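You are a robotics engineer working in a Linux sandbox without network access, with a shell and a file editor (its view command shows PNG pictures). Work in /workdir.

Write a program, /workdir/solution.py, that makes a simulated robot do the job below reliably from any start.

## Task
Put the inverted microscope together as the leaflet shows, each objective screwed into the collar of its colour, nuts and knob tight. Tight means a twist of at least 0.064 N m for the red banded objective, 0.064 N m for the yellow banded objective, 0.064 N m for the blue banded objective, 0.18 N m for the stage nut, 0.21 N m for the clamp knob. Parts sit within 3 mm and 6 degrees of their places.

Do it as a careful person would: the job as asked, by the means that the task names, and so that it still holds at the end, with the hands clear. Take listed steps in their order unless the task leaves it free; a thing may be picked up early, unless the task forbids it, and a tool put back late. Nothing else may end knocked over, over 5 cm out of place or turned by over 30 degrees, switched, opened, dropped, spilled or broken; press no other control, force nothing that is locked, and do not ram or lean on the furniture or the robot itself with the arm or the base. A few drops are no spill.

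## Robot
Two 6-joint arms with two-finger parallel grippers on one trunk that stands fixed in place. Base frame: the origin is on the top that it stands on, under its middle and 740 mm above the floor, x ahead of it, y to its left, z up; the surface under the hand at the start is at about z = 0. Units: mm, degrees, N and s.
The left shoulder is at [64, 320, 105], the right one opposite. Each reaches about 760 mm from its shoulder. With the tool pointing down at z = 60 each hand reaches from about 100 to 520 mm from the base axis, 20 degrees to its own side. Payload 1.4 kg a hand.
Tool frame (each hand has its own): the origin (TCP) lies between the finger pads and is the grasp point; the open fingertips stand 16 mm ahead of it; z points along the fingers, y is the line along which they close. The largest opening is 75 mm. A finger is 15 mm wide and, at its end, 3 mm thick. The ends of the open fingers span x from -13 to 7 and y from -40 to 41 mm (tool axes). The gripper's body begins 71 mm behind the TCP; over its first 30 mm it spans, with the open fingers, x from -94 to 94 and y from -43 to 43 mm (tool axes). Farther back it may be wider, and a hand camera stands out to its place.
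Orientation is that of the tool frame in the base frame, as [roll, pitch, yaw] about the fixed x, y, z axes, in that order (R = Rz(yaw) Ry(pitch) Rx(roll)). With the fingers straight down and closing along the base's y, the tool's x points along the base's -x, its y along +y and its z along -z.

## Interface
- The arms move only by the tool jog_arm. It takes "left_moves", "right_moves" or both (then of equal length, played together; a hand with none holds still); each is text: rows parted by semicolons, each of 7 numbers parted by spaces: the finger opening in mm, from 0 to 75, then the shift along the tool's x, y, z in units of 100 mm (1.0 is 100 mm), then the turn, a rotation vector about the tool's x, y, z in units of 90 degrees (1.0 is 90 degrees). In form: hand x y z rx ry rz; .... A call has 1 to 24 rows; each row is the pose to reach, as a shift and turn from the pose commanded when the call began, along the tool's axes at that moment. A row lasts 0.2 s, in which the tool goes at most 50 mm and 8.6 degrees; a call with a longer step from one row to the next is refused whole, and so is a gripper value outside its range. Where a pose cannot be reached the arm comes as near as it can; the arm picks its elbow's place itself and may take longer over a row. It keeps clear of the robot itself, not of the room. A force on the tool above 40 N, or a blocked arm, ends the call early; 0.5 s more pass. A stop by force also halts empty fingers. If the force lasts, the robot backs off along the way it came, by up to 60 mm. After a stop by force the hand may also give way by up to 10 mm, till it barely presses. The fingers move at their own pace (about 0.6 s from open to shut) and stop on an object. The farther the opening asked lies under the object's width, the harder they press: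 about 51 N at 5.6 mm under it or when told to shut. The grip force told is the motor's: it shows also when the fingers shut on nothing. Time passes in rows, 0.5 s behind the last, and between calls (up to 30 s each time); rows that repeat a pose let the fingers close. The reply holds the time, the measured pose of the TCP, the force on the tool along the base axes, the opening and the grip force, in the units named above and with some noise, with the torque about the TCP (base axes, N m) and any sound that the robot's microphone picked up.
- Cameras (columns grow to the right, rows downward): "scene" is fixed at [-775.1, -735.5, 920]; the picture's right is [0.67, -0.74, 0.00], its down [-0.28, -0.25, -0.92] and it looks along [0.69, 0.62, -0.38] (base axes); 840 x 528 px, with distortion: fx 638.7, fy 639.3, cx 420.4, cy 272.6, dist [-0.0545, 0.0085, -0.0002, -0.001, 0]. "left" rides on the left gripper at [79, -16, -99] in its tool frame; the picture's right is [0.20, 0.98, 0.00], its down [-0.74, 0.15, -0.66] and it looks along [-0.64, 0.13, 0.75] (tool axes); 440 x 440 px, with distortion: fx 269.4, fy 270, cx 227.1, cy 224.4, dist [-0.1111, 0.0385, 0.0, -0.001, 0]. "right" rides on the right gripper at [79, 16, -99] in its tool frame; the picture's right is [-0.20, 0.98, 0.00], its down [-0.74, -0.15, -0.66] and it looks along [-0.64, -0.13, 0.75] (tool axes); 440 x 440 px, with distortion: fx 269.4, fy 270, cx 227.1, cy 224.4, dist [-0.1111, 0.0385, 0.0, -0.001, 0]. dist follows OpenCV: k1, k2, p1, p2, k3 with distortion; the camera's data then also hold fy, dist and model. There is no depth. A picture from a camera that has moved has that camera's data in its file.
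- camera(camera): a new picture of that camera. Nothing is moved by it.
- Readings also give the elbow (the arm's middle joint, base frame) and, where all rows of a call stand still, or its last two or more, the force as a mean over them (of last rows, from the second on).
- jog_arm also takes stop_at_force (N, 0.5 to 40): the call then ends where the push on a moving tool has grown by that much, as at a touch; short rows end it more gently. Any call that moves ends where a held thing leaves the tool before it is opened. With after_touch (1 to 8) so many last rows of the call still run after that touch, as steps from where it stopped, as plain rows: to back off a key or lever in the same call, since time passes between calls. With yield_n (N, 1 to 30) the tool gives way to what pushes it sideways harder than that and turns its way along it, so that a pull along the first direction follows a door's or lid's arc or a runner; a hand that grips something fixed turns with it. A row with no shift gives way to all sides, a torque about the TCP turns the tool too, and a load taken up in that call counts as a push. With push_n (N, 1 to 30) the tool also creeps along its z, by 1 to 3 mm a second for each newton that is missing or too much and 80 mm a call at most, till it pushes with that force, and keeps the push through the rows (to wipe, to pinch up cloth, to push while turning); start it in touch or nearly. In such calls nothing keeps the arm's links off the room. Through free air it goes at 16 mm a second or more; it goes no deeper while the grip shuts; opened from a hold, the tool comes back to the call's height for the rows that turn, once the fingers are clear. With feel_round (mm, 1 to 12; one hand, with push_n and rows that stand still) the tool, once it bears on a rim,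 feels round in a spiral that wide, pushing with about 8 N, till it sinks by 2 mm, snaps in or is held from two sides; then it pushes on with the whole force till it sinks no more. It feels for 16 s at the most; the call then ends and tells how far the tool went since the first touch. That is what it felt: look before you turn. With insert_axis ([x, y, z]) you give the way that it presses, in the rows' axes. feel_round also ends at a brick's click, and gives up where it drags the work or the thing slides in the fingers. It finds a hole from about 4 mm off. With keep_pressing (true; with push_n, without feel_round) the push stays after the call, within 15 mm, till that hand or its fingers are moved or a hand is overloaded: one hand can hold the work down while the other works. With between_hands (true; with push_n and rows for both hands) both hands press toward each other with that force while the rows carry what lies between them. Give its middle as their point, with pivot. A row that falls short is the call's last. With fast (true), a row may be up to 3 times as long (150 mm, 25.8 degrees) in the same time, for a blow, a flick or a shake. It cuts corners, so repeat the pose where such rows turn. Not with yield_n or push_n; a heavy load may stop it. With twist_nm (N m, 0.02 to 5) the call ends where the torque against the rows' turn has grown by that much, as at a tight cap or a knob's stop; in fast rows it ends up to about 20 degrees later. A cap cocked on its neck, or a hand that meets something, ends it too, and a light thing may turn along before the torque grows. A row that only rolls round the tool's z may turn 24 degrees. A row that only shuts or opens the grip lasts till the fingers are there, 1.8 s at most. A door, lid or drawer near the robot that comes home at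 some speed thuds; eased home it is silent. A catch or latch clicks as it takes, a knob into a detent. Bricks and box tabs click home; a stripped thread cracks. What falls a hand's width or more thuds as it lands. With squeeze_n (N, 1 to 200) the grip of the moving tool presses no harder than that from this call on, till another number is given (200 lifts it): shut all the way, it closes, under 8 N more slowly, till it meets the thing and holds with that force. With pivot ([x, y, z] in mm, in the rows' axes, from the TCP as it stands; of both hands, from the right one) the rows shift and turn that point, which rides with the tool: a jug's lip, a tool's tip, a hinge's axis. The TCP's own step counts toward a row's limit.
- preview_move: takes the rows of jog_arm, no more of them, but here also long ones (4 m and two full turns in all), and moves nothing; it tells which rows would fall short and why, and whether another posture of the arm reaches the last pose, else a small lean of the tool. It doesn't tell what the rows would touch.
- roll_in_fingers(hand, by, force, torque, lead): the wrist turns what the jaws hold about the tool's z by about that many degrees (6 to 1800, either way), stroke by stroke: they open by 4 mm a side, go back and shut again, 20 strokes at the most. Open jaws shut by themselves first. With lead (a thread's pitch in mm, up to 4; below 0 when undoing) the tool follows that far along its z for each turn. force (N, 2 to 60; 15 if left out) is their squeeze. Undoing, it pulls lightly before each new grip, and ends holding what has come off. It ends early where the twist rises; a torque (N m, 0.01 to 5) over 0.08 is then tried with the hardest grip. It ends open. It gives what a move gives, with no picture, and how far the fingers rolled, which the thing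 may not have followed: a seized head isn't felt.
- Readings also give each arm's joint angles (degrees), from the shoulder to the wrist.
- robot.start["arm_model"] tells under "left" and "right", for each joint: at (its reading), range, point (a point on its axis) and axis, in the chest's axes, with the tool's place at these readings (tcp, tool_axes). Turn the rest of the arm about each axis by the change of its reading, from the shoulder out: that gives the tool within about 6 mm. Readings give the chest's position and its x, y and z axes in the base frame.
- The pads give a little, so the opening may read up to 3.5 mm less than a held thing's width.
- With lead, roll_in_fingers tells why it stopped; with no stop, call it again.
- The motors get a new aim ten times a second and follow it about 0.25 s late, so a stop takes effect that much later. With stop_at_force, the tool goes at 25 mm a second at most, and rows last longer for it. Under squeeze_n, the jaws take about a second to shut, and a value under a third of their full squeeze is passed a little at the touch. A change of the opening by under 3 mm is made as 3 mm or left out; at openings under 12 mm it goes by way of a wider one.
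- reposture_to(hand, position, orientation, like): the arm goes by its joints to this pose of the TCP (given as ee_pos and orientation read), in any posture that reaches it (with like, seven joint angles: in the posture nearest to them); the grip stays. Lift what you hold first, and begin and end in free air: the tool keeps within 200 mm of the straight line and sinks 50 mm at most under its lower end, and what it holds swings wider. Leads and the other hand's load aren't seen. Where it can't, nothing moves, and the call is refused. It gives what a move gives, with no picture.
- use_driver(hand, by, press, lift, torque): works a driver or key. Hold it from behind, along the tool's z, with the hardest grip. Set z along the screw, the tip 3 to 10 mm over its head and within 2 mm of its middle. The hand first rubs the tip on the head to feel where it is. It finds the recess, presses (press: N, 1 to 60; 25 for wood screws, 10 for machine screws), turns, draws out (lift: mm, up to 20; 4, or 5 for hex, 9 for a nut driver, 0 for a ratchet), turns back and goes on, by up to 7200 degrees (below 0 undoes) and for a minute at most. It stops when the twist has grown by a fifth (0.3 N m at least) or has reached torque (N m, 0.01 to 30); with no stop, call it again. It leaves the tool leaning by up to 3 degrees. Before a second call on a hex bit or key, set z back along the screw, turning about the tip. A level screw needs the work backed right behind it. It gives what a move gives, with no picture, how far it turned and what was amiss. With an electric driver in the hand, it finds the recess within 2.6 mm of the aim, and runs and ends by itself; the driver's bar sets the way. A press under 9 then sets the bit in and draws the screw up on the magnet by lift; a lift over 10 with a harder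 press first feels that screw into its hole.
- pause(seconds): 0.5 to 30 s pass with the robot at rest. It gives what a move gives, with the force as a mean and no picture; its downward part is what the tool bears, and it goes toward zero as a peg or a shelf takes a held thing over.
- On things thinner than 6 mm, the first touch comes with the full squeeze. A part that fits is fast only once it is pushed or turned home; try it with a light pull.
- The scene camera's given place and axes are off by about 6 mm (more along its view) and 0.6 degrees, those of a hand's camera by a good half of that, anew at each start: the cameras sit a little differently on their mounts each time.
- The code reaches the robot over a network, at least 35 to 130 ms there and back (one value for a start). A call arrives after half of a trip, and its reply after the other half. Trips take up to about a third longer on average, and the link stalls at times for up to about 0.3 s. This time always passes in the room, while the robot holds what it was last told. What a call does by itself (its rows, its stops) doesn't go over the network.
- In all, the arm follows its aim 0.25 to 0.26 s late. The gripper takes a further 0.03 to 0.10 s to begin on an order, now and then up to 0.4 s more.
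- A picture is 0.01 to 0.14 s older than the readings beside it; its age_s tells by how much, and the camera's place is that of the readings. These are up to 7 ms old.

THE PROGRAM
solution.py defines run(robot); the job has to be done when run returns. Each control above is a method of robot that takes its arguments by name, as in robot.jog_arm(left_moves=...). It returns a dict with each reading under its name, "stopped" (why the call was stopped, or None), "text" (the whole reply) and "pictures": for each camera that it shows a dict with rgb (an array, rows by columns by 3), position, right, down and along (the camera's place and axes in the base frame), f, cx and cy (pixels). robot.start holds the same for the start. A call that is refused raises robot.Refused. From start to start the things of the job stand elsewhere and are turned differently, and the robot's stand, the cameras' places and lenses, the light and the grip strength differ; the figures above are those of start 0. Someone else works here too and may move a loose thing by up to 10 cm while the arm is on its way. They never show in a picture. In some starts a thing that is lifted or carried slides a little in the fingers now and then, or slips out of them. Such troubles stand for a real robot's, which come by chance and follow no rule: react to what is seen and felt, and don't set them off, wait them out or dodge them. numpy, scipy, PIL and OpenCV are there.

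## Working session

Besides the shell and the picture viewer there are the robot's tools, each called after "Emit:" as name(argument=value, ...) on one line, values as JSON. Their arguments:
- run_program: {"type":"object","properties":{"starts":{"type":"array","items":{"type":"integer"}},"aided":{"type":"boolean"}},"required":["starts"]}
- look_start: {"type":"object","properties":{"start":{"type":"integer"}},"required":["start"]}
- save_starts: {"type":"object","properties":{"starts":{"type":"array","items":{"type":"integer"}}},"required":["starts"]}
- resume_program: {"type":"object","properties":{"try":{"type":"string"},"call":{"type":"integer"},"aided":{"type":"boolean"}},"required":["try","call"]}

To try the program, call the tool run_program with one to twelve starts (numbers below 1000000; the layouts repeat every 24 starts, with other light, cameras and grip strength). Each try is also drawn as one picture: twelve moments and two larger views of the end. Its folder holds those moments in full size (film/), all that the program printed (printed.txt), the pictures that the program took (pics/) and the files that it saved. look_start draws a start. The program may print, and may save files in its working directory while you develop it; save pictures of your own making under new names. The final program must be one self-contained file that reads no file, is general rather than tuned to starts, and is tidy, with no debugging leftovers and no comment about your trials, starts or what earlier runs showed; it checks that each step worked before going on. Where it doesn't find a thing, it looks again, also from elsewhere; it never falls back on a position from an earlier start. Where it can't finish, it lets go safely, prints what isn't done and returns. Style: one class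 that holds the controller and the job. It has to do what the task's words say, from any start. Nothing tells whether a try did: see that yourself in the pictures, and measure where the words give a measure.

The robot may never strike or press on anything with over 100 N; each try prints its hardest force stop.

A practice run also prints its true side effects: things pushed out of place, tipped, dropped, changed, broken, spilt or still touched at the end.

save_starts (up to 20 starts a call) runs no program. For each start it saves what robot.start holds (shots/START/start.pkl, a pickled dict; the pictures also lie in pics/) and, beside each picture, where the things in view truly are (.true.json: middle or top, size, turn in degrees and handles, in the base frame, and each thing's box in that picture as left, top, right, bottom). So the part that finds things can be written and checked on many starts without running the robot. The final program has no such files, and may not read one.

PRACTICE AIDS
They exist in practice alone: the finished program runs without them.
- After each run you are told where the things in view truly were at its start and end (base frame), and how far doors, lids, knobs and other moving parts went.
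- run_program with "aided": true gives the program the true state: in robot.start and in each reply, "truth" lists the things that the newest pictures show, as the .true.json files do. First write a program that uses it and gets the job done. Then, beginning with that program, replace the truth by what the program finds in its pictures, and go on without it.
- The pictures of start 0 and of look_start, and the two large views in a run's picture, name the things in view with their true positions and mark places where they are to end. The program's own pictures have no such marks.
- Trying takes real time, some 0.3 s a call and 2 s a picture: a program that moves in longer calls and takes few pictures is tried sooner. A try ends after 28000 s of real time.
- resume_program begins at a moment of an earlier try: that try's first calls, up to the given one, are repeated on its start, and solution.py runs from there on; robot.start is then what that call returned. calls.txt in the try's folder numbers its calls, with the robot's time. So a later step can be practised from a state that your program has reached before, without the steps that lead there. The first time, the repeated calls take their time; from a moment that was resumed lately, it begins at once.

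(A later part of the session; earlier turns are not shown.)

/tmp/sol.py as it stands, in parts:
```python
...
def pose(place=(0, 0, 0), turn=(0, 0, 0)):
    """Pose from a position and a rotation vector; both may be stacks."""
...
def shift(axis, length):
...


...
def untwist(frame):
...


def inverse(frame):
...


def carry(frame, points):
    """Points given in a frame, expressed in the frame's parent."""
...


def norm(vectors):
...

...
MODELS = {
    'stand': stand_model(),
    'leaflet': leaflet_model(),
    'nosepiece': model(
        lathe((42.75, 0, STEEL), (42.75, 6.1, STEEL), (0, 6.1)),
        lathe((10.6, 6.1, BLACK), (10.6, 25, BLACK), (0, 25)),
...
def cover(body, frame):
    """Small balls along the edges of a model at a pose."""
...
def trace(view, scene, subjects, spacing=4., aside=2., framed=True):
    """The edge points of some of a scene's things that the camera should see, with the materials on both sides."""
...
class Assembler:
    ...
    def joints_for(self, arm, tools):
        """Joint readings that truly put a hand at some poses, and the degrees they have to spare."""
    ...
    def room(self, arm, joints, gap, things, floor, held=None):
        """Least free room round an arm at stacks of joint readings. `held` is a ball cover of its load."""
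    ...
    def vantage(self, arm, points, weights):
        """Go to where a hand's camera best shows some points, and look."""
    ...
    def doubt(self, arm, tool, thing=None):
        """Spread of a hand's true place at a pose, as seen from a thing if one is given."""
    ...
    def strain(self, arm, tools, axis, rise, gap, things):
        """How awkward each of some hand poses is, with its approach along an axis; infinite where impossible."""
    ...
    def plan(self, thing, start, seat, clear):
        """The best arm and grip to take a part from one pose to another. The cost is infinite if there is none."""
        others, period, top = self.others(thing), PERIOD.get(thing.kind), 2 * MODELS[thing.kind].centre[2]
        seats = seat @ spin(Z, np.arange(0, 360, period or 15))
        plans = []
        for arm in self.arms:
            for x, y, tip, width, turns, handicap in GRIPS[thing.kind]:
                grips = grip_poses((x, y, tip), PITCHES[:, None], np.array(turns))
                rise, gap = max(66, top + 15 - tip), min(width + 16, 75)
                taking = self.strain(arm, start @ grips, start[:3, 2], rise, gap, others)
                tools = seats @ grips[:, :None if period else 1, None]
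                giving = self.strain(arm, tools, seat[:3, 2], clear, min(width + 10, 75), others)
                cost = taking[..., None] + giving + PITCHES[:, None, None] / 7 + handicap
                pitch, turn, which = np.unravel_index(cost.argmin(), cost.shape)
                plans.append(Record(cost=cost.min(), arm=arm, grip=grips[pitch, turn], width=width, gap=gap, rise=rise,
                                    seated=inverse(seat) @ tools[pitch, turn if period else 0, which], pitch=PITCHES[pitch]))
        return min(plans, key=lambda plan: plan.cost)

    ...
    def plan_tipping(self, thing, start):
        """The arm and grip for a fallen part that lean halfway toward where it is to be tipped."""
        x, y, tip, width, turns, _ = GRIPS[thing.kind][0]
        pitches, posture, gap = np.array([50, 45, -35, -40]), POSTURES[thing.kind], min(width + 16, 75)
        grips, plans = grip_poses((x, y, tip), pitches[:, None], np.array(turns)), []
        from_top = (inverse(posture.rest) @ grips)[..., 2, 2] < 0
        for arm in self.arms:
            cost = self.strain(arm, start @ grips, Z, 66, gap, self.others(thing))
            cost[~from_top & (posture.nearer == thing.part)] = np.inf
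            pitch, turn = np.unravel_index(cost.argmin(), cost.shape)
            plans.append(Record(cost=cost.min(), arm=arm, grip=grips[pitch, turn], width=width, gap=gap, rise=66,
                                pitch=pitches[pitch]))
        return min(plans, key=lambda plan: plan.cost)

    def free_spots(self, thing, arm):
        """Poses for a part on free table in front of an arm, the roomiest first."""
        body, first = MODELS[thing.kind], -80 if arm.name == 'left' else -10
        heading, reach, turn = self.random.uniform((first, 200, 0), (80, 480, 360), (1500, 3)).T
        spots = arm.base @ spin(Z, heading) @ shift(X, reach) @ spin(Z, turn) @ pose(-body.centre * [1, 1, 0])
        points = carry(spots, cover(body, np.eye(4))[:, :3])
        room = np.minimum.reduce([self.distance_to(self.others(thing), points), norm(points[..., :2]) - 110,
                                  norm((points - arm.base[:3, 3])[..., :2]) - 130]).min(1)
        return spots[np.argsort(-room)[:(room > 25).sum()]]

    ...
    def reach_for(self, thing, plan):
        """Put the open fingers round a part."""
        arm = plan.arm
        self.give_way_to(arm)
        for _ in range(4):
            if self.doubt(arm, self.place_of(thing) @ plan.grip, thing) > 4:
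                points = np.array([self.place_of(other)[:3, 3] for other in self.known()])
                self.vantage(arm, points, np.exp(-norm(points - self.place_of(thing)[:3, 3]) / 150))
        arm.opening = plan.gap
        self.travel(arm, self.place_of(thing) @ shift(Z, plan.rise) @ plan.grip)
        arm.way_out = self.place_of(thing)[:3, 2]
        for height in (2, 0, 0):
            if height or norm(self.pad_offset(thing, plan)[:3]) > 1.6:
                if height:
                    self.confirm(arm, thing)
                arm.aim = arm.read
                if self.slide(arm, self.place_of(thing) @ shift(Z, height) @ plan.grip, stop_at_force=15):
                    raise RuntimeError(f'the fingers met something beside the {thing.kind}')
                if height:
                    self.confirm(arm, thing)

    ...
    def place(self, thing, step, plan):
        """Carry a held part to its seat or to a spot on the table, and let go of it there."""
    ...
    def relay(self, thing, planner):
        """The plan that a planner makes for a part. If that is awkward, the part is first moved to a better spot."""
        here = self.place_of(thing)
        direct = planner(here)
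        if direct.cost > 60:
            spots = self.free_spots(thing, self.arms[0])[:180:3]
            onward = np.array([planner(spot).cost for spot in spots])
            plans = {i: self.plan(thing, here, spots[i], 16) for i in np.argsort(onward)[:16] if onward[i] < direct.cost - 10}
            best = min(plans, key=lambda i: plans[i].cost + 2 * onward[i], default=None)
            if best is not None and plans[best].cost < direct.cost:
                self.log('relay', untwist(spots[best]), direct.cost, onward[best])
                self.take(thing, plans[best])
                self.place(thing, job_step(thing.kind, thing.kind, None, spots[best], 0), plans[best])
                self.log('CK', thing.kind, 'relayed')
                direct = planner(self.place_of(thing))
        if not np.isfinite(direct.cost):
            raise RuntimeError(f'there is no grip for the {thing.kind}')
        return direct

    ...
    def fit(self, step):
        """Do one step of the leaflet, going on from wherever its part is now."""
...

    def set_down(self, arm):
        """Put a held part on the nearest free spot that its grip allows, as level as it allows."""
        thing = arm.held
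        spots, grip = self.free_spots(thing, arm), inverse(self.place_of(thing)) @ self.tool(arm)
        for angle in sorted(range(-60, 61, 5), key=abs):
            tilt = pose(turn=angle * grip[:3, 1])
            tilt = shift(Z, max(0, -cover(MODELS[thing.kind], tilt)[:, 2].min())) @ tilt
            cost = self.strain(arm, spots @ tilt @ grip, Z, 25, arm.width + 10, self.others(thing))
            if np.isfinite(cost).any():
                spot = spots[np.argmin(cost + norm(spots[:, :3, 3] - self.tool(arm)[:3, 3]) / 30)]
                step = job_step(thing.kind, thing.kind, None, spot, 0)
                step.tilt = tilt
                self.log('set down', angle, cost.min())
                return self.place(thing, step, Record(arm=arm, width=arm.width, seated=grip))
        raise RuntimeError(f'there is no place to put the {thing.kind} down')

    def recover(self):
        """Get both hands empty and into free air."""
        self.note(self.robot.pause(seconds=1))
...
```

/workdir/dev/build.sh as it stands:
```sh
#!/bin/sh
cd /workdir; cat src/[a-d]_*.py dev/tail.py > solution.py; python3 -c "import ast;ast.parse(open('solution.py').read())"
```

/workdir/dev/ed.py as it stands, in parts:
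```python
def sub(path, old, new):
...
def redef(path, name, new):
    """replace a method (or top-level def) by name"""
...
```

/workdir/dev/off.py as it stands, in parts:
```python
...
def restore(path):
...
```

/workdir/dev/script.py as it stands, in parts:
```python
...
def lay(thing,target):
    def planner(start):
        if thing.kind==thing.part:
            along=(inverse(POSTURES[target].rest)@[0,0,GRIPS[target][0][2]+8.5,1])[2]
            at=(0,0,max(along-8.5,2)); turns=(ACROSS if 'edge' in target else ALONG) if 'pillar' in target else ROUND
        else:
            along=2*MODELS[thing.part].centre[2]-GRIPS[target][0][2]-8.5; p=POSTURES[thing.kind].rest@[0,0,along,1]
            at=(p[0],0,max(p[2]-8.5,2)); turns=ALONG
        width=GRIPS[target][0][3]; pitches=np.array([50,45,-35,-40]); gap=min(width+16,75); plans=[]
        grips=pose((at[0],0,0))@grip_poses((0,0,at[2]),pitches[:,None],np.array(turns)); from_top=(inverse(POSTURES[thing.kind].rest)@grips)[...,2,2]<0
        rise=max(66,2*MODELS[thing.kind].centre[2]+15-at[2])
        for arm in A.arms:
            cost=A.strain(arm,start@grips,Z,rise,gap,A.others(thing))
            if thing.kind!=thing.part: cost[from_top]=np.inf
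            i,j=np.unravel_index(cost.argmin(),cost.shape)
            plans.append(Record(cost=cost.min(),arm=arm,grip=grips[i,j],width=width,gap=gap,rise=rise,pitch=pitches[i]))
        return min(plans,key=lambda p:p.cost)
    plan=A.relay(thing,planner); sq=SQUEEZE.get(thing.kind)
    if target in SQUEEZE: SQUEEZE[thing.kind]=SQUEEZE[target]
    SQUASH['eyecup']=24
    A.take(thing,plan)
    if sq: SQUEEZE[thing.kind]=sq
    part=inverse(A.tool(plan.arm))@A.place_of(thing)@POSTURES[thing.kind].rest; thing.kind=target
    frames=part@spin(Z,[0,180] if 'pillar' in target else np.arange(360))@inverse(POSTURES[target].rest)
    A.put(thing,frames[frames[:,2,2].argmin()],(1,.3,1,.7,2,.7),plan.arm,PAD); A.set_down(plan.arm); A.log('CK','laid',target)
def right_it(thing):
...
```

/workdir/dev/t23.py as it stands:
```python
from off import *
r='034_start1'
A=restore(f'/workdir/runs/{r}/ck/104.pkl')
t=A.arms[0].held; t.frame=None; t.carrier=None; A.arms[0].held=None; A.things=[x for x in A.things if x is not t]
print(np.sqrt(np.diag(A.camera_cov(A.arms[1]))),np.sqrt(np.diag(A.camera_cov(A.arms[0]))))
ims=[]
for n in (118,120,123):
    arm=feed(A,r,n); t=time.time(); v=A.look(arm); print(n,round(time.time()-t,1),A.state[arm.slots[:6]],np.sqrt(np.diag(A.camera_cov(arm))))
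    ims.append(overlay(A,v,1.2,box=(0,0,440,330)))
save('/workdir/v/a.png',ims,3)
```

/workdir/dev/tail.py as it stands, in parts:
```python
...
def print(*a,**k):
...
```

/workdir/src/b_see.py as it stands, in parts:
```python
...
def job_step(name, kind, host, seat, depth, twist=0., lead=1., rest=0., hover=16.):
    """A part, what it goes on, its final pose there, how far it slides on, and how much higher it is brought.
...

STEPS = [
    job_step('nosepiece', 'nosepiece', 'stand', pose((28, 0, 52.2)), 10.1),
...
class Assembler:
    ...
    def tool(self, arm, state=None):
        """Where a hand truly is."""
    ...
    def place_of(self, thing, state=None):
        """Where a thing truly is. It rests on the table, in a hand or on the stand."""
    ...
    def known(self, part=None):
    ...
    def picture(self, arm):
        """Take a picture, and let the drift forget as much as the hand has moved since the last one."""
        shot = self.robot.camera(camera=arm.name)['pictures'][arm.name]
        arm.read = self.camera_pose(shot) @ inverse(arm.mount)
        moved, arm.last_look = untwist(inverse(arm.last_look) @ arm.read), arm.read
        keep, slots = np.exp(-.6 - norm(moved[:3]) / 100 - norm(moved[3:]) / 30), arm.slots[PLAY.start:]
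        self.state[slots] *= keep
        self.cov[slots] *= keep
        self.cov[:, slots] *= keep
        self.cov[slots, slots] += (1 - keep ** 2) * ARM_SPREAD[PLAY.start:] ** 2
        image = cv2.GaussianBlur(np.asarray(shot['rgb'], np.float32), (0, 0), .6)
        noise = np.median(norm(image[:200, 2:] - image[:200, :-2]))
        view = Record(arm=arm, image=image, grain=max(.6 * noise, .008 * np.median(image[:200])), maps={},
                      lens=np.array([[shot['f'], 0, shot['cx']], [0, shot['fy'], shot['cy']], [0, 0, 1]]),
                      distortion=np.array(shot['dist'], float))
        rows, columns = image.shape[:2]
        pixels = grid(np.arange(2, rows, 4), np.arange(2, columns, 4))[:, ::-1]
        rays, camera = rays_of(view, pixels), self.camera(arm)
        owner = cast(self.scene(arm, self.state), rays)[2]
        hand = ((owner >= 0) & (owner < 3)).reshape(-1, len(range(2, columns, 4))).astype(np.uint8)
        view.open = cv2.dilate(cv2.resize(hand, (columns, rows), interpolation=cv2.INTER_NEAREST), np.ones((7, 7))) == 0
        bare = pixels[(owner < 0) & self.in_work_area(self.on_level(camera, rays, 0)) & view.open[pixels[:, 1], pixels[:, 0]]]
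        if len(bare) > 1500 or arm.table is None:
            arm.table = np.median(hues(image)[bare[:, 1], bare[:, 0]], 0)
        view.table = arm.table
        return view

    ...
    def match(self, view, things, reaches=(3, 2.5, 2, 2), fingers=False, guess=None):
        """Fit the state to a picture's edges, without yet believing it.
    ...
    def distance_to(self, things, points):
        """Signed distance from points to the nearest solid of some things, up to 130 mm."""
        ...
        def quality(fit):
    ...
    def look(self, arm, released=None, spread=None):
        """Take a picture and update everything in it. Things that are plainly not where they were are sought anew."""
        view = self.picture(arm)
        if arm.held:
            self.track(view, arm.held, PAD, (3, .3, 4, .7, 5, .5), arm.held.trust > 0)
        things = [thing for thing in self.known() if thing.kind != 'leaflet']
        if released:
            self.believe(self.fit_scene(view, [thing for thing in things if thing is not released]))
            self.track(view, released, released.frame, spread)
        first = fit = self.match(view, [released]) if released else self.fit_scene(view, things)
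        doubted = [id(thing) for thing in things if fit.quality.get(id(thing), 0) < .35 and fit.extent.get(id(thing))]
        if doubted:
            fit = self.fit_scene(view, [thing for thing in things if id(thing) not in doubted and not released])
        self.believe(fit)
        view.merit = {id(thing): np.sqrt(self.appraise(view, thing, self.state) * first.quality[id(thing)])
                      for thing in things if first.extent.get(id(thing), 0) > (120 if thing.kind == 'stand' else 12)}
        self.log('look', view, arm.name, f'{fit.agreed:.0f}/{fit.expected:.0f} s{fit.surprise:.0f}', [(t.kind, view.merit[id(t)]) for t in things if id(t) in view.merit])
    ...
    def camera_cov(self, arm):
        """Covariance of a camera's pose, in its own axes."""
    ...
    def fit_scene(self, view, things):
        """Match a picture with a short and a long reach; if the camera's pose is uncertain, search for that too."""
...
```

```bash
cd /workdir/dev; cat > p2.py <<'EOF'
from ed import *
sub('b','''        first = fit = self.match(view, [released]) if released else self.fit_scene(view, things)
''','''        first = fit = self.match(view, [released]) if released else self.fit_scene(view, things)
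        agreement = sum(fit.extent[id(thing)] * (fit.quality[id(thing)] - .5) for thing in things
                        if thing.proven and id(thing) in fit.extent)
        if agreement < 0 and np.trace(self.camera_cov(arm)[:3, :3]) > 12 ** 2:
            self.log('look', view, arm.name, 'not registered')
            return view
''')
sub('b','''        """Take a picture and update everything in it. Things that are plainly not where they were are sought anew."""''',
'''        """Take a picture and update everything in it. Things that are plainly not where they were are sought anew.

        A picture that doesn't fit tells nothing while the camera's own place is uncertain.
        """''')
sub('b',"grain=max(.6 * noise, .008 * np.median(image[:200])), maps={},","grain=max(.6 * noise, .008 * np.median(image[:200])), maps={}, merit={},")
sub('d','''        for _ in range(4):
            if self.doubt(arm, self.place_of(thing) @ plan.grip, thing) > 4:
                points = np.array([self.place_of(other)[:3, 3] for other in self.known()])
                self.vantage(arm, points, np.exp(-norm(points - self.place_of(thing)[:3, 3]) / 150))
''','''        for count in range(9):
            if self.doubt(arm, self.place_of(thing) @ plan.grip, thing) < max(4, 2 * count - 2):
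                break
            points = np.array([self.place_of(other)[:3, 3] for other in self.known()])
            self.vantage(arm, points, np.exp(-norm(points - self.place_of(thing)[:3, 3]) / 150))
        else:
            raise RuntimeError(f'the {arm.name} camera finds nothing to go by')
''')
sub('b','''STEPS = [''','''def table_step(kind, spot):
    return job_step(kind, kind, None, spot, 0, hover=RISE)


RISE = 66
STEPS = [''')
sub('d',"max(66, top + 15 - tip)","max(RISE, top + 15 - tip)")
sub('d',"start @ grips, Z, 66, gap","start @ grips, Z, RISE, gap")
sub('d',"gap=gap, rise=66,","gap=gap, rise=RISE,")
sub('d',"self.plan(thing, here, spots[i], 16)","self.plan(thing, here, spots[i], RISE)")
sub('d',"job_step(thing.kind, thing.kind, None, spots[best], 0)","table_step(thing.kind, spots[best])")
sub('d',"(80, 480, 360), (1500, 3)","(80, 480, 360), (4000, 3)")
redef('d','set_down','''
    def set_down(self, arm):
        """Put a held part on a near and roomy spot that its grip allows, as level as it allows."""
        thing, others = arm.held, self.others(arm.held)
        spots, grip = self.free_spots(thing, arm)[:600], inverse(self.place_of(thing)) @ self.tool(arm)
        crowding = 800 / self.distance_to(others, carry(spots, cover(MODELS[thing.kind], np.eye(4))[:, :3])).min(1)
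        for angle in sorted(range(-60, 61, 5), key=abs):
            step, tilt = table_step(thing.kind, None), pose(turn=angle * grip[:3, 1])
            step.tilt = shift(Z, max(0, -cover(MODELS[thing.kind], tilt)[:, 2].min())) @ tilt
            tools = spots @ step.tilt @ grip
            cost = self.strain(arm, tools, Z, RISE, arm.width + 10, others)
            if np.isfinite(cost).any():
                cost += 200 / np.clip(self.room(arm, self.joints_for(arm, tools)[0], arm.width + 10, others, -99), 1, 40)
                step.seat = spots[np.argmin(cost + crowding + norm(tools[:, :3, 3] - self.tool(arm)[:3, 3]) / 30)]
                self.log('set down', angle, cost.min())
                return self.place(thing, step, Record(arm=arm, width=arm.width, seated=grip))
        raise RuntimeError(f'there is no place to put the {thing.kind} down')
''')
EOF
python3 p2.py; python3 t23.py; cat > t24.py <<'EOF'
from off import *
for r,c in (('034_start1',104),('034_start1',38),('034_start8',None)):
    if c is None: continue
    A=restore(f'/workdir/runs/{r}/ck/{c}.pkl')
    arm=[a for a in A.arms if a.held][0]
    A.place=lambda th,st,pl: print(th.kind,untwist(st.seat),A.distance_to(A.others(th),st.seat[:3,3][None]))
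    t=time.time(); print(len(A.free_spots(arm.held,arm))); A.set_down(arm); print(time.time()-t)
EOF
python3 t24.py; rm -f script.py; ./build.sh
```

```text
[17.58  9.87 19.45  3.61  3.43  2.63] [0.33 0.37 0.21 0.09 0.09 0.06]
look right 316/374 s10 plate78 nut63 nut72 pillar68 arm85
118 4.4 [26.64 -1.07  0.71  0.19  0.2   0.43] [0.37 0.32 0.42 0.09 0.08 0.06]
look right 275/328 s4 plate75 nut72 nut73 pillar70 arm81
120 1.1 [21.26 -0.7   0.72  0.23  0.57  0.14] [0.27 0.31 0.32 0.06 0.06 0.04]
look right 314/386 s10 stand74 plate82 nut71
123 2.1 [21.35  0.35  1.06  0.21 -0.16 -0.45] [0.24 0.21 0.27 0.04 0.05 0.03]
180
set down -10 17.99
condenser on its side [ 247.31  154.56    0.     -0.     -0.   -165.97] [49.55]
1.4370098114013672
172
set down 0 18.07
condenser on its side [125.61 749.02   0.     0.     0.     7.59] [84.78]
1.284820556640625
```

Emit:
run_program(starts=[3,4,5,11,13,15,16,17,18,19])

```text
start 3: the program ran to its end; ended at 359 s after 152 calls; force stops 0; side effects: none; picture: runs/035_start3/film.png
truly, at the start (base frame, mm): microscope stand middle [297.0, 296.0, 66.0], turned -102.0 degrees; nosepiece middle [207.0, 545.0, 13.0], turned -90.0 degrees; stage plate middle [220.0, 2.0, 5.0], turned -105.0 degrees; culture dish middle [368.0, -53.0, 7.0], turned -124.0 degrees; lamp pillar middle [372.0, -163.0, 91.0], turned -103.0 degrees; lamp arm middle [483.0, -75.0, 11.0], turned -86.0 degrees; condenser middle [433.0, 518.0, 24.0], turned -104.0 degrees; light filter middle [158.0, -154.0, 7.0], turned -95.0 degrees; lamp housing middle [540.0, 592.0, 25.0], turned -94.0 degrees; eyepiece middle [267.0, 644.0, 27.0], turned -66.0 degrees; eyecup middle [425.0, 614.0, 10.0], turned -72.0 degrees; eyepiece middle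 [533.0, 665.0, 27.0], turned -79.0 degrees; eyecup middle [359.0, 709.0, 10.0], turned -79.0 degrees; red banded objective middle [153.0, 624.0, 17.0], turned -130.0 degrees; yellow banded objective middle [254.0, 699.0, 20.0], turned -95.0 degrees; blue banded objective middle [93.0, 653.0, 23.0], turned -51.0 degrees
truly, at the end (base frame, mm): microscope stand middle [297.0, 296.0, 66.0], turned -102.0 degrees; nosepiece middle [289.0, 261.0, 65.0], turned -104.0 degrees; stage plate middle [220.0, 2.0, 5.0], turned -105.0 degrees; culture dish middle [368.0, -53.0, 7.0], turned -124.0 degrees; lamp pillar middle [372.0, -163.0, 91.0], turned -103.0 degrees; lamp arm middle [483.0, -75.0, 11.0], turned -86.0 degrees; condenser middle [433.0, 518.0, 24.0], turned -104.0 degrees; light filter middle [158.0, -154.0, 7.0], turned -95.0 degrees; lamp housing middle [540.0, 592.0, 25.0], turned -94.0 degrees; eyepiece middle [267.0, 644.0, 27.0], turned -66.0 degrees; eyecup middle [425.0, 614.0, 10.0], turned -72.0 degrees; eyepiece middle [533.0, 665.0, 27.0], turned -79.0 degrees; eyecup middle [359.0, 709.0, 10.0], turned -79.0 degrees; red banded objective middle [296.0, 288.0, 77.0], turned -160.0 degrees; yellow banded objective middle [253.0, 664.0, 11.0], turned 150.0 degrees; blue banded objective middle [93.0, 653.0, 23.0], turned -51.0 degrees
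real time 673 cpu 86

start 4: the program ran to its end; ended at 2514 s after 1373 calls; force stops 0; side effects: none; picture: runs/035_start4/film.png
truly, at the start (base frame, mm): microscope stand middle [240.0, 286.0, 66.0], turned -91.0 degrees; nosepiece middle [261.0, 547.0, 13.0], turned -90.0 degrees; stage plate middle [274.0, 3.0, 5.0], turned -96.0 degrees; dish ring middle [407.0, 516.0, 9.0], turned -98.0 degrees; culture dish middle [255.0, -149.0, 7.0], turned -75.0 degrees; lamp pillar middle [349.0, -171.0, 91.0], turned -102.0 degrees; lamp arm middle [528.0, -51.0, 11.0], turned -117.0 degrees; condenser middle [376.0, 440.0, 24.0], turned -85.0 degrees; light filter middle [112.0, -85.0, 7.0], turned -91.0 degrees; lamp housing middle [498.0, 554.0, 25.0], turned -80.0 degrees; eyepiece middle [309.0, 628.0, 27.0], turned -93.0 degrees; eyecup middle [388.0, 628.0, 10.0], turned -92.0 degrees; eyepiece middle [568.0, 615.0, 27.0], turned -100.0 degrees; eyecup middle [476.0, 649.0, 10.0], turned -61.0 degrees; red banded objective middle [263.0, 629.0, 17.0], turned -82.0 degrees; yellow banded objective middle [161.0, 550.0, 20.0], turned -102.0 degrees
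truly, at the end (base frame, mm): microscope stand middle [241.0, 286.0, 66.0], turned -91.0 degrees; nosepiece middle [240.0, 249.0, 65.0], turned -93.0 degrees; stage plate middle [241.0, 277.0, 115.0], turned -91.0 degrees; dish ring middle [241.0, 278.0, 122.0], turned -115.0 degrees; culture dish middle [241.0, 279.0, 132.0], turned -6.0 degrees; lamp pillar middle [238.0, 165.0, 141.0], turned -91.0 degrees; lamp arm middle [239.0, 225.0, 206.0], turned -92.0 degrees; eyepiece middle [212.0, 419.0, 126.0], turned -90.0 degrees; eyecup middle [276.0, 430.0, 150.0], turned -84.0 degrees; eyepiece middle [276.0, 418.0, 126.0], turned -92.0 degrees; eyecup middle [212.0, 431.0, 150.0], turned -41.0 degrees; stage nut middle [304.0, 343.0, 127.0], turned -65.0 degrees; stage nut middle [177.0, 211.0, 127.0], turned 176.0 degrees; clamp knob middle [238.0, 166.0, 225.0], turned 122.0 degrees; tube cap middle [272.0, -679.0, 227.0], turned -22.0 degrees; tube cap middle [311.0, -675.0, 227.0], turned 25.0 degrees
real time 5198 cpu 330

start 5: the program ran to its end; ended at 1741 s after 862 calls; force stops 0; side effects: none; picture: runs/035_start5/film.png
truly, at the start (base frame, mm): microscope stand middle [289.0, 298.0, 66.0], turned -89.0 degrees; nosepiece middle [245.0, 530.0, 13.0], turned -59.0 degrees; stage plate middle [243.0, 13.0, 5.0], turned -107.0 degrees; dish ring middle [358.0, 494.0, 9.0], turned -90.0 degrees; culture dish middle [382.0, -69.0, 7.0], turned -112.0 degrees; lamp pillar middle [378.0, -155.0, 91.0], turned -100.0 degrees; lamp arm middle [462.0, -52.0, 11.0], turned -93.0 degrees; condenser middle [433.0, 519.0, 24.0], turned -122.0 degrees; light filter middle [227.0, -132.0, 7.0], turned -74.0 degrees; lamp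 housing middle [495.0, 603.0, 25.0], turned -86.0 degrees; eyepiece middle [301.0, 633.0, 27.0], turned -97.0 degrees; eyecup middle [370.0, 623.0, 10.0], turned -100.0 degrees; eyepiece middle [553.0, 666.0, 27.0], turned -100.0 degrees; eyecup middle [360.0, 733.0, 10.0], turned -102.0 degrees; red banded objective middle [106.0, 626.0, 17.0], turned -86.0 degrees; yellow banded objective middle [232.0, 670.0, 20.0], turned -113.0 degrees
truly, at the end (base frame, mm): microscope stand middle [289.0, 298.0, 66.0], turned -89.0 degrees; nosepiece middle [289.0, 261.0, 65.0], turned -91.0 degrees; stage plate middle [288.0, 288.0, 115.0], turned -89.0 degrees; dish ring middle [289.0, 288.0, 122.0], turned 166.0 degrees; culture dish middle [289.0, 289.0, 132.0], turned -53.0 degrees; lamp pillar middle [291.0, 177.0, 141.0], turned -89.0 degrees; lamp arm middle [290.0, 238.0, 206.0], turned -89.0 degrees; condenser middle [290.0, 290.0, 198.0], turned -131.0 degrees; lamp housing middle [291.0, 290.0, 235.0], turned -110.0 degrees; eyepiece middle [255.0, 430.0, 126.0], turned -90.0 degrees; eyecup middle [319.0, 443.0, 150.0], turned -99.0 degrees; eyepiece middle [319.0, 431.0, 126.0], turned -90.0 degrees; eyecup middle [254.0, 442.0, 150.0], turned -100.0 degrees; blue banded objective middle [265.0, 248.0, 83.0], turned -161.0 degrees; stage nut middle [350.0, 358.0, 127.0], turned -82.0 degrees; stage nut middle [228.0, 221.0, 127.0], turned -102.0 degrees
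real time 3843 cpu 233

start 11: the program ran to its end; ended at 1840 s after 903 calls; force stops 0; side effects: none; picture: runs/035_start11/film.png
truly, at the start (base frame, mm): microscope stand middle [245.0, 291.0, 66.0], turned -88.0 degrees; nosepiece middle [258.0, 519.0, 13.0], turned -94.0 degrees; stage plate middle [236.0, 10.0, 5.0], turned -73.0 degrees; dish ring middle [352.0, 549.0, 9.0], turned -84.0 degrees; culture dish middle [304.0, -129.0, 7.0], turned -111.0 degrees; lamp pillar middle [374.0, -154.0, 91.0], turned -103.0 degrees; lamp arm middle [477.0, -77.0, 11.0], turned -84.0 degrees; condenser middle [486.0, 529.0, 24.0], turned -93.0 degrees; light filter middle [180.0, -131.0, 7.0], turned -69.0 degrees; lamp housing middle [466.0, 603.0, 25.0], turned -63.0 degrees; eyepiece middle [264.0, 610.0, 27.0], turned -94.0 degrees; eyecup middle [372.0, 639.0, 10.0], turned -79.0 degrees; eyepiece middle [439.0, 679.0, 27.0], turned -80.0 degrees; eyecup middle [349.0, 714.0, 10.0], turned -95.0 degrees; red banded objective middle [211.0, 621.0, 17.0], turned -112.0 degrees; yellow banded objective middle [151.0, 541.0, 20.0], turned -128.0 degrees
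truly, at the end (base frame, mm): microscope stand middle [244.0, 291.0, 66.0], turned -88.0 degrees; nosepiece middle [245.0, 255.0, 65.0], turned -91.0 degrees; stage plate middle [244.0, 282.0, 115.0], turned -88.0 degrees; dish ring middle [244.0, 283.0, 122.0], turned -133.0 degrees; culture dish middle [244.0, 283.0, 132.0], turned -42.0 degrees; lamp pillar middle [248.0, 171.0, 141.0], turned -88.0 degrees; lamp arm middle [246.0, 231.0, 206.0], turned -89.0 degrees; condenser middle [246.0, 283.0, 198.0], turned -118.0 degrees; lamp housing middle [246.0, 283.0, 235.0], turned -95.0 degrees; eyepiece middle [209.0, 423.0, 126.0], turned -89.0 degrees; eyecup middle [272.0, 437.0, 150.0], turned -70.0 degrees; eyepiece middle [273.0, 425.0, 126.0], turned -66.0 degrees; eyecup middle [209.0, 435.0, 150.0], turned -92.0 degrees; yellow banded objective middle [270.0, 240.0, 80.0], turned 156.0 degrees; blue banded objective middle [221.0, 241.0, 83.0], turned -139.0 degrees; stage nut middle [185.0, 213.0, 127.0], turned -143.0 degrees
real time 3907 cpu 258

start 13: the program ran to its end; ended at 1830 s after 889 calls; force stops 0; side effects: none; picture: runs/035_start13/film.png
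truly, at the start (base frame, mm): microscope stand middle [327.0, 278.0, 66.0], turned -89.0 degrees; nosepiece middle [217.0, 551.0, 13.0], turned -94.0 degrees; stage plate middle [281.0, 27.0, 5.0], turned -92.0 degrees; culture dish middle [419.0, -133.0, 7.0], turned -102.0 degrees; lamp pillar middle [350.0, -112.0, 91.0], turned -91.0 degrees; lamp arm middle [531.0, -50.0, 11.0], turned -61.0 degrees; condenser middle [459.0, 437.0, 24.0], turned -97.0 degrees; light filter middle [144.0, -10.0, 7.0], turned -115.0 degrees; lamp housing middle [506.0, 594.0, 25.0], turned -62.0 degrees; eyepiece middle [242.0, 631.0, 27.0], turned -82.0 degrees; eyecup middle [482.0, 519.0, 10.0], turned -91.0 degrees; eyepiece middle [456.0, 680.0, 27.0], turned -121.0 degrees; eyecup middle [311.0, 580.0, 10.0], turned -119.0 degrees; red banded objective middle [188.0, 654.0, 17.0], turned -88.0 degrees; yellow banded objective middle [249.0, 680.0, 20.0], turned -58.0 degrees; blue banded objective middle [115.0, 578.0, 23.0], turned -126.0 degrees
truly, at the end (base frame, mm): microscope stand middle [327.0, 278.0, 66.0], turned -89.0 degrees; nosepiece middle [328.0, 242.0, 65.0], turned -91.0 degrees; stage plate middle [328.0, 270.0, 115.0], turned -89.0 degrees; dish ring middle [328.0, 270.0, 122.0], turned -90.0 degrees; culture dish middle [329.0, 270.0, 132.0], turned -11.0 degrees; lamp pillar middle [330.0, 157.0, 141.0], turned -89.0 degrees; lamp arm middle [329.0, 218.0, 206.0], turned -89.0 degrees; condenser middle [328.0, 270.0, 198.0], turned -75.0 degrees; lamp housing middle [329.0, 271.0, 235.0], turned -95.0 degrees; eyepiece middle [293.0, 410.0, 126.0], turned -101.0 degrees; eyecup middle [292.0, 422.0, 150.0], turned -42.0 degrees; eyepiece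 middle [357.0, 412.0, 126.0], turned -123.0 degrees; eyecup middle [357.0, 423.0, 150.0], turned -123.0 degrees; yellow banded objective middle [352.0, 227.0, 80.0], turned -132.0 degrees; stage nut middle [267.0, 201.0, 127.0], turned 176.0 degrees; clamp knob middle [330.0, 158.0, 225.0], turned 152.0 degrees
real time 3826 cpu 267

start 15: the program ran to its end; ended at 1803 s after 892 calls; force stops 0; side effects: none; picture: runs/035_start15/film.png
truly, at the start (base frame, mm): microscope stand middle [341.0, 306.0, 66.0], turned -86.0 degrees; nosepiece middle [150.0, 446.0, 13.0], turned -58.0 degrees; stage plate middle [197.0, 48.0, 5.0], turned -90.0 degrees; dish ring middle [362.0, 513.0, 9.0], turned -95.0 degrees; culture dish middle [227.0, -137.0, 7.0], turned -89.0 degrees; lamp pillar middle [309.0, -79.0, 91.0], turned -86.0 degrees; lamp arm middle [495.0, -61.0, 11.0], turned -108.0 degrees; condenser middle [431.0, 501.0, 24.0], turned -84.0 degrees; light filter middle [162.0, -168.0, 7.0], turned -87.0 degrees; lamp housing middle [516.0, 582.0, 25.0], turned -122.0 degrees; eyepiece middle [449.0, 637.0, 27.0], turned -94.0 degrees; eyecup middle [283.0, 515.0, 10.0], turned -71.0 degrees; eyepiece middle [544.0, 681.0, 27.0], turned -124.0 degrees; eyecup middle [276.0, 746.0, 10.0], turned -69.0 degrees; red banded objective middle [174.0, 617.0, 17.0], turned -118.0 degrees; yellow banded objective middle [261.0, 624.0, 20.0], turned -52.0 degrees
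truly, at the end (base frame, mm): microscope stand middle [341.0, 306.0, 66.0], turned -86.0 degrees; nosepiece middle [344.0, 269.0, 65.0], turned -88.0 degrees; stage plate middle [343.0, 297.0, 115.0], turned -86.0 degrees; dish ring middle [343.0, 297.0, 122.0], turned -124.0 degrees; culture dish middle [344.0, 297.0, 132.0], turned -9.0 degrees; lamp pillar middle [350.0, 186.0, 141.0], turned -86.0 degrees; lamp arm middle [347.0, 246.0, 206.0], turned -86.0 degrees; condenser middle [344.0, 298.0, 198.0], turned -66.0 degrees; lamp housing middle [344.0, 299.0, 235.0], turned -146.0 degrees; eyepiece middle [364.0, 441.0, 126.0], turned -90.0 degrees; eyecup middle [363.0, 452.0, 150.0], turned -51.0 degrees; eyepiece middle [300.0, 436.0, 126.0], turned -108.0 degrees; eyecup middle [299.0, 448.0, 150.0], turned -88.0 degrees; stage nut middle [285.0, 225.0, 127.0], turned -148.0 degrees; stage nut middle [399.0, 369.0, 127.0], turned -98.0 degrees; clamp knob middle [350.0, 186.0, 225.0], turned -172.0 degrees
real time 3915 cpu 238

start 16: the program ran to its end; ended at 1908 s after 981 calls; force stops 0; side effects: none; picture: runs/035_start16/film.png
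truly, at the start (base frame, mm): microscope stand middle [302.0, 311.0, 66.0], turned -90.0 degrees; nosepiece middle [137.0, 475.0, 13.0], turned -89.0 degrees; stage plate middle [175.0, 61.0, 5.0], turned -94.0 degrees; dish ring middle [369.0, 530.0, 9.0], turned -81.0 degrees; culture dish middle [289.0, -86.0, 7.0], turned -118.0 degrees; lamp pillar middle [352.0, -116.0, 91.0], turned -60.0 degrees; lamp arm middle [424.0, -101.0, 11.0], turned -96.0 degrees; condenser middle [440.0, 470.0, 24.0], turned -94.0 degrees; light filter middle [205.0, -146.0, 7.0], turned -77.0 degrees; lamp housing middle [446.0, 599.0, 25.0], turned -78.0 degrees; eyepiece middle [234.0, 583.0, 27.0], turned -100.0 degrees; eyecup middle [351.0, 623.0, 10.0], turned -108.0 degrees; eyepiece middle [523.0, 597.0, 27.0], turned -120.0 degrees; eyecup middle [507.0, 666.0, 10.0], turned -88.0 degrees; red banded objective middle [186.0, 592.0, 17.0], turned -75.0 degrees; yellow banded objective middle [290.0, 545.0, 20.0], turned -54.0 degrees
truly, at the end (base frame, mm): microscope stand middle [302.0, 311.0, 66.0], turned -90.0 degrees; nosepiece middle [302.0, 275.0, 65.0], turned -91.0 degrees; stage plate middle [302.0, 302.0, 115.0], turned -90.0 degrees; dish ring middle [302.0, 302.0, 122.0], turned -89.0 degrees; culture dish middle [303.0, 302.0, 132.0], turned -60.0 degrees; lamp pillar middle [303.0, 190.0, 141.0], turned -90.0 degrees; lamp arm middle [302.0, 251.0, 206.0], turned -90.0 degrees; lamp housing middle [303.0, 303.0, 235.0], turned -120.0 degrees; eyepiece middle [269.0, 444.0, 126.0], turned -89.0 degrees; eyecup middle [333.0, 456.0, 150.0], turned -119.0 degrees; eyepiece middle [333.0, 444.0, 126.0], turned -106.0 degrees; eyecup middle [269.0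, 456.0, 150.0], turned -56.0 degrees; stage nut middle [363.0, 371.0, 127.0], turned -53.0 degrees; stage nut middle [240.0, 235.0, 127.0], turned -98.0 degrees; clamp knob middle [303.0, 191.0, 225.0], turned 161.0 degrees; tube cap middle [311.0, -675.0, 227.0], turned 25.0 degrees
real time 4339 cpu 264

start 17: the program ran to its end; ended at 1764 s after 842 calls; force stops 0; side effects: none; picture: runs/035_start17/film.png
truly, at the start (base frame, mm): microscope stand middle [249.0, 286.0, 66.0], turned -85.0 degrees; nosepiece middle [221.0, 546.0, 13.0], turned -75.0 degrees; stage plate middle [159.0, -11.0, 5.0], turned -92.0 degrees; dish ring middle [332.0, 516.0, 9.0], turned -102.0 degrees; culture dish middle [242.0, -173.0, 7.0], turned -127.0 degrees; lamp pillar middle [369.0, -135.0, 91.0], turned -64.0 degrees; lamp arm middle [502.0, -58.0, 11.0], turned -72.0 degrees; light filter middle [294.0, -71.0, 7.0], turned -118.0 degrees; lamp housing middle [496.0, 547.0, 25.0], turned -84.0 degrees; eyepiece middle [427.0, 535.0, 27.0], turned -91.0 degrees; eyecup middle [419.0, 599.0, 10.0], turned -73.0 degrees; eyepiece middle [514.0, 611.0, 27.0], turned -113.0 degrees; eyecup middle [355.0, 710.0, 10.0], turned -111.0 degrees; red banded objective middle [103.0, 595.0, 17.0], turned -76.0 degrees; yellow banded objective middle [273.0, 684.0, 20.0], turned -79.0 degrees; blue banded objective middle [206.0, 671.0, 23.0], turned -106.0 degrees
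truly, at the end (base frame, mm): microscope stand middle [249.0, 286.0, 66.0], turned -85.0 degrees; nosepiece middle [253.0, 249.0, 65.0], turned -87.0 degrees; stage plate middle [249.0, 278.0, 115.0], turned -85.0 degrees; dish ring middle [250.0, 278.0, 122.0], turned -133.0 degrees; lamp pillar middle [260.0, 166.0, 141.0], turned -85.0 degrees; lamp arm middle [255.0, 226.0, 206.0], turned -85.0 degrees; lamp housing middle [251.0, 278.0, 235.0], turned -124.0 degrees; eyepiece middle [206.0, 415.0, 126.0], turned -58.0 degrees; eyecup middle [204.0, 427.0, 150.0], turned -53.0 degrees; eyepiece middle [270.0, 421.0, 126.0], turned -74.0 degrees; eyecup middle [269.0, 433.0, 150.0], turned -117.0 degrees; clamp knob middle [260.0, 166.0, 225.0], turned 155.0 degrees; tube cap middle [272.0, -679.0, 227.0], turned -22.0 degrees; centrifuge tube middle [311.0, -675.0, 168.0], turned 25.0 degrees; centrifuge tube middle [272.0, -679.0, 168.0], turned -22.0 degrees; tube cap middle [232.0, -684.0, 227.0], turned -6.0 degrees
real time 3836 cpu 226

start 18: the program ran to its end; ended at 1635 s after 802 calls; force stops 0; side effects: none; picture: runs/035_start18/film.png
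truly, at the start (base frame, mm): microscope stand middle [321.0, 273.0, 66.0], turned -87.0 degrees; nosepiece middle [187.0, 527.0, 13.0], turned -83.0 degrees; stage plate middle [203.0, 2.0, 5.0], turned -81.0 degrees; dish ring middle [397.0, 500.0, 9.0], turned -90.0 degrees; culture dish middle [425.0, -148.0, 7.0], turned -122.0 degrees; lamp pillar middle [382.0, -45.0, 91.0], turned -77.0 degrees; lamp arm middle [522.0, -73.0, 11.0], turned -105.0 degrees; condenser middle [527.0, 503.0, 24.0], turned -64.0 degrees; light filter middle [82.0, -113.0, 7.0], turned -84.0 degrees; lamp housing middle [505.0, 606.0, 25.0], turned -85.0 degrees; eyepiece middle [326.0, 592.0, 27.0], turned -67.0 degrees; eyecup middle [385.0, 636.0, 10.0], turned -107.0 degrees; eyepiece middle [571.0, 667.0, 27.0], turned -70.0 degrees; eyecup middle [331.0, 731.0, 10.0], turned -96.0 degrees; red banded objective middle [176.0, 616.0, 17.0], turned -90.0 degrees; yellow banded objective middle [247.0, 701.0, 20.0], turned -113.0 degrees
truly, at the end (base frame, mm): microscope stand middle [321.0, 273.0, 66.0], turned -87.0 degrees; nosepiece middle [323.0, 237.0, 65.0], turned -89.0 degrees; stage plate middle [321.0, 265.0, 115.0], turned -87.0 degrees; dish ring middle [322.0, 264.0, 122.0], turned -127.0 degrees; culture dish middle [322.0, 264.0, 132.0], turned -110.0 degrees; lamp pillar middle [328.0, 153.0, 141.0], turned -87.0 degrees; lamp arm middle [325.0, 213.0, 206.0], turned -87.0 degrees; condenser middle [323.0, 265.0, 198.0], turned -89.0 degrees; lamp housing middle [323.0, 266.0, 235.0], turned -134.0 degrees; eyepiece middle [346.0, 408.0, 126.0], turned -69.0 degrees; eyecup middle [345.0, 420.0, 150.0], turned -102.0 degrees; eyepiece middle [282.0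, 404.0, 126.0], turned -59.0 degrees; eyecup middle [281.0, 415.0, 150.0], turned -97.0 degrees; stage nut middle [380.0, 336.0, 127.0], turned -78.0 degrees; stage nut middle [264.0, 194.0, 127.0], turned 155.0 degrees; clamp knob middle [328.0, 153.0, 225.0], turned 177.0 degrees
real time 3704 cpu 230

start 19: the program ran to its end; ended at 1738 s after 839 calls; force stops 0; side effects: none; picture: runs/035_start19/film.png
truly, at the start (base frame, mm): microscope stand middle [314.0, 278.0, 66.0], turned -85.0 degrees; nosepiece middle [192.0, 523.0, 13.0], turned -57.0 degrees; stage plate middle [276.0, -15.0, 5.0], turned -89.0 degrees; dish ring middle [326.0, 490.0, 9.0], turned -79.0 degrees; culture dish middle [229.0, -145.0, 7.0], turned -88.0 degrees; lamp pillar middle [371.0, -168.0, 91.0], turned -79.0 degrees; lamp arm middle [551.0, -49.0, 11.0], turned -67.0 degrees; condenser middle [423.0, 526.0, 24.0], turned -82.0 degrees; light filter middle [162.0, -6.0, 7.0], turned -59.0 degrees; lamp housing middle [478.0, 615.0, 25.0], turned -86.0 degrees; eyepiece middle [309.0, 586.0, 27.0], turned -104.0 degrees; eyecup middle [351.0, 639.0, 10.0], turned -91.0 degrees; eyepiece middle [460.0, 692.0, 27.0], turned -121.0 degrees; eyecup middle [397.0, 709.0, 10.0], turned -101.0 degrees; red banded objective middle [165.0, 649.0, 17.0], turned -112.0 degrees; yellow banded objective middle [271.0, 637.0, 20.0], turned -80.0 degrees
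truly, at the end (base frame, mm): microscope stand middle [314.0, 278.0, 66.0], turned -85.0 degrees; nosepiece middle [317.0, 242.0, 65.0], turned -88.0 degrees; stage plate middle [315.0, 270.0, 115.0], turned -85.0 degrees; dish ring middle [316.0, 269.0, 122.0], turned -93.0 degrees; culture dish middle [317.0, 269.0, 132.0], turned -39.0 degrees; lamp pillar middle [324.0, 158.0, 141.0], turned -85.0 degrees; lamp arm middle [320.0, 218.0, 206.0], turned -85.0 degrees; condenser middle [316.0, 270.0, 198.0], turned -105.0 degrees; lamp housing middle [316.0, 270.0, 235.0], turned -138.0 degrees; eyepiece middle [272.0, 408.0, 126.0], turned -101.0 degrees; eyecup middle [334.0, 425.0, 150.0], turned -99.0 degrees; eyepiece middle [335.0, 413.0, 126.0], turned -117.0 degrees; eyecup middle [271.0, 420.0, 150.0], turned -110.0 degrees; stage nut middle [259.0, 197.0, 127.0], turned -137.0 degrees; stage nut middle [371.0, 342.0, 127.0], turned -129.0 degrees; clamp knob middle [324.0, 158.0, 225.0], turned 167.0 degrees
real time 3835 cpu 223
```

```bash
cd /workdir; cp -r src src_035; for s in 3 4 5 11 13 15 16 17 18 19; do echo "== $s"; grep -E "TROUBLE|Not done|put together|forget| far |relay" runs/035_start$s/log.txt | cut -c1-200; done
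```

```text
== 3
[110 259s] forget yellow objective
[110 259s] CK TROUBLE a part slipped out of the fingers
[135 320s] forget clamp knob
[135 320s] CK TROUBLE there is no grip for the yellow objective on its side
[139 330s] CK TROUBLE there is no grip for the yellow objective on its side
[141 334s] CK TROUBLE there is no grip for the yellow objective on its side
[143 339s] CK TROUBLE there is no grip for the yellow objective on its side
[145 343s] CK TROUBLE there is no grip for the yellow objective on its side
[147 347s] CK TROUBLE there is no grip for the yellow objective on its side
[149 352s] CK TROUBLE there is no grip for the yellow objective on its side
Not done: yellow objective, blue objective, stage plate, stage nut 1, stage nut 2, dish ring, culture dish, lamp pillar, lamp arm, clamp knob, condenser, light filter, lamp housing, eyepiece 1, eyepie
== 4
[27 86s] forget clamp knob
[619 1278s] far lamp arm 0.32 0.53 0.13 0.24 [-0.16  0.72 -1.29  0.68 -0.    0.12]
[686 1383s] CK TROUBLE the lamp arm does not find its seat
[700 1408s] forget lamp arm
[700 1408s] CK TROUBLE the lamp arm is not where it was
[783 1537s] far lamp arm 0.45 0.74 0.18 0.36 [ 0.27 -1.84 -0.12 -4.74 -0.42  0.07]
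[823 1594s] CK TROUBLE the lamp arm does not find its seat
[835 1615s] far lamp arm 0.3 0.36 0.13 0.11 [-2.4   9.1  -0.01  0.04  0.01 -2.24]
[945 1776s] CK TROUBLE the lamp arm does not find its seat
[959 1801s] forget lamp arm
[959 1801s] CK TROUBLE the lamp arm is not where it was
[1054 1950s] far lamp arm 0.35 0.38 0.16 0.17 [-0.02 -0.   -0.09  0.16 -0.04  0.49]
[1055 1950s] far lamp arm 0.34 0.55 0.15 0.35 [ 0.83 -1.65  1.89 -1.13 -1.97 -0.38]
The microscope is put together.
== 5
[459 1003s] forget lamp pillar
[459 1003s] CK TROUBLE a part slipped out of the fingers
[543 1174s] far lamp arm 0.42 0.82 0.22 0.59 [ 0.09 -0.44  0.13 -2.6  -0.26 -0.04]
The microscope is put together.
== 11
[61 156s] forget red objective
[61 156s] CK TROUBLE a part slipped out of the fingers
[68 167s] forget red objective
[234 557s] far blue objective 0.43 0.48 0.19 0.22 [ 0.04 -0.08  0.05 -0.03 -0.02  0.16]
[540 1182s] relay [ 268.74  -54.24    0.     -0.     -0.   -144.52] inf 29.19
[559 1222s] CK lamp arm relayed
[895 1828s] far eyecup 0.44 0.84 0.26 0.66 [ 0.03 -1.67  0.31 -3.09 -2.34 -1.31]
The microscope is put together.
== 13
[14 39s] forget stage plate
[209 478s] far blue objective 0.41 0.49 0.19 0.24 [-0.02 -0.06 -1.23  0.03 -0.02  0.18]
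[316 703s] relay [164.02 516.66   0.     0.     0.   -58.65] 70.48 21.64
[337 764s] CK stage nut relayed
[452 1007s] relay [ 188.4  -142.29    0.     -0.     -0.   -103.23] inf 30.5
[480 1090s] CK culture dish relayed
[533 1190s] relay [ 223.84 -146.79    0.     -0.     -0.   -132.9 ] inf 25.49
[551 1226s] CK lamp arm relayed
[821 1721s] CK TROUBLE the fingers missed the eyecup
[858 1779s] CK TROUBLE the fingers missed the eyecup
The microscope is put together.
== 15
[24 79s] forget clamp knob
[36 112s] forget light filter
[429 979s] forget dish ring
[429 979s] CK TROUBLE the dish ring is not where it was
[578 1236s] far lamp arm 0.43 0.66 0.29 0.41 [-0.02 -0.53 -0.93 -3.43 -0.17  0.06]
[582 1241s] far lamp arm 0.41 0.42 0.24 0.24 [ 0.02 -0.04  0.14 -0.02 -0.1   0.07]
[864 1759s] CK TROUBLE the fingers missed the eyecup
The microscope is put together.
== 16
[33 104s] forget culture dish
[460 1007s] relay [288.94   5.88   0.     0.     0.    64.85] inf 22.7
[478 1049s] CK lamp pillar relayed
[599 1240s] far lamp arm 0.37 0.6 0.21 0.35 [-0.   -0.57  0.23 -1.73  0.02  0.19]
[631 1290s] far lamp arm 0.36 0.39 0.2 0.2 [ 0.19 -0.06 -0.02  0.88 -0.91 -0.94]
[632 1290s] far lamp arm 0.39 0.49 0.21 0.3 [ 0.4   0.72  0.82  4.31 -1.27 -0.27]
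[921 1806s] far eyecup 0.34 0.55 0.12 0.36 [-3.08 -1.09  0.14 -2.83  7.45  0.65]
[943 1845s] far eyecup 0.45 0.96 0.24 0.84 [ 0.04 -1.5  -1.51 -6.78 -0.78 -1.45]
The microscope is put together.
== 17
[23 68s] forget lamp pillar
[33 98s] forget culture dish
[250 568s] forget stage nut
[250 568s] CK TROUBLE the stage nut is not where it was
[484 1086s] relay [202.75 661.52   0.     0.     0.     0.41] inf 32.04
[505 1135s] CK lamp arm relayed
[834 1751s] far eyecup 0.41 0.81 0.21 0.64 [-0.79 -1.73  0.6  -4.67  0.88 -0.84]
The microscope is put together.
== 18
[485 1066s] far lamp arm 0.43 0.53 0.24 0.32 [-0.41  0.11 -0.74 -4.13  0.51  0.66]
[508 1101s] far lamp arm 0.4 0.44 0.22 0.28 [ 0.23 -0.08  0.11 -0.83 -1.23 -0.35]
The microscope is put together.
== 19
[18 54s] forget clamp knob
[24 75s] forget dish ring
[499 1096s] relay [ 326.43 -105.5     0.     -0.     -0.   -116.82] inf 26.86
[524 1151s] CK lamp arm relayed
[706 1524s] far light filter 0.41 1 0.12 0.3 [0. 0. 0. 0. 0. 0.]
The microscope is put together.
```

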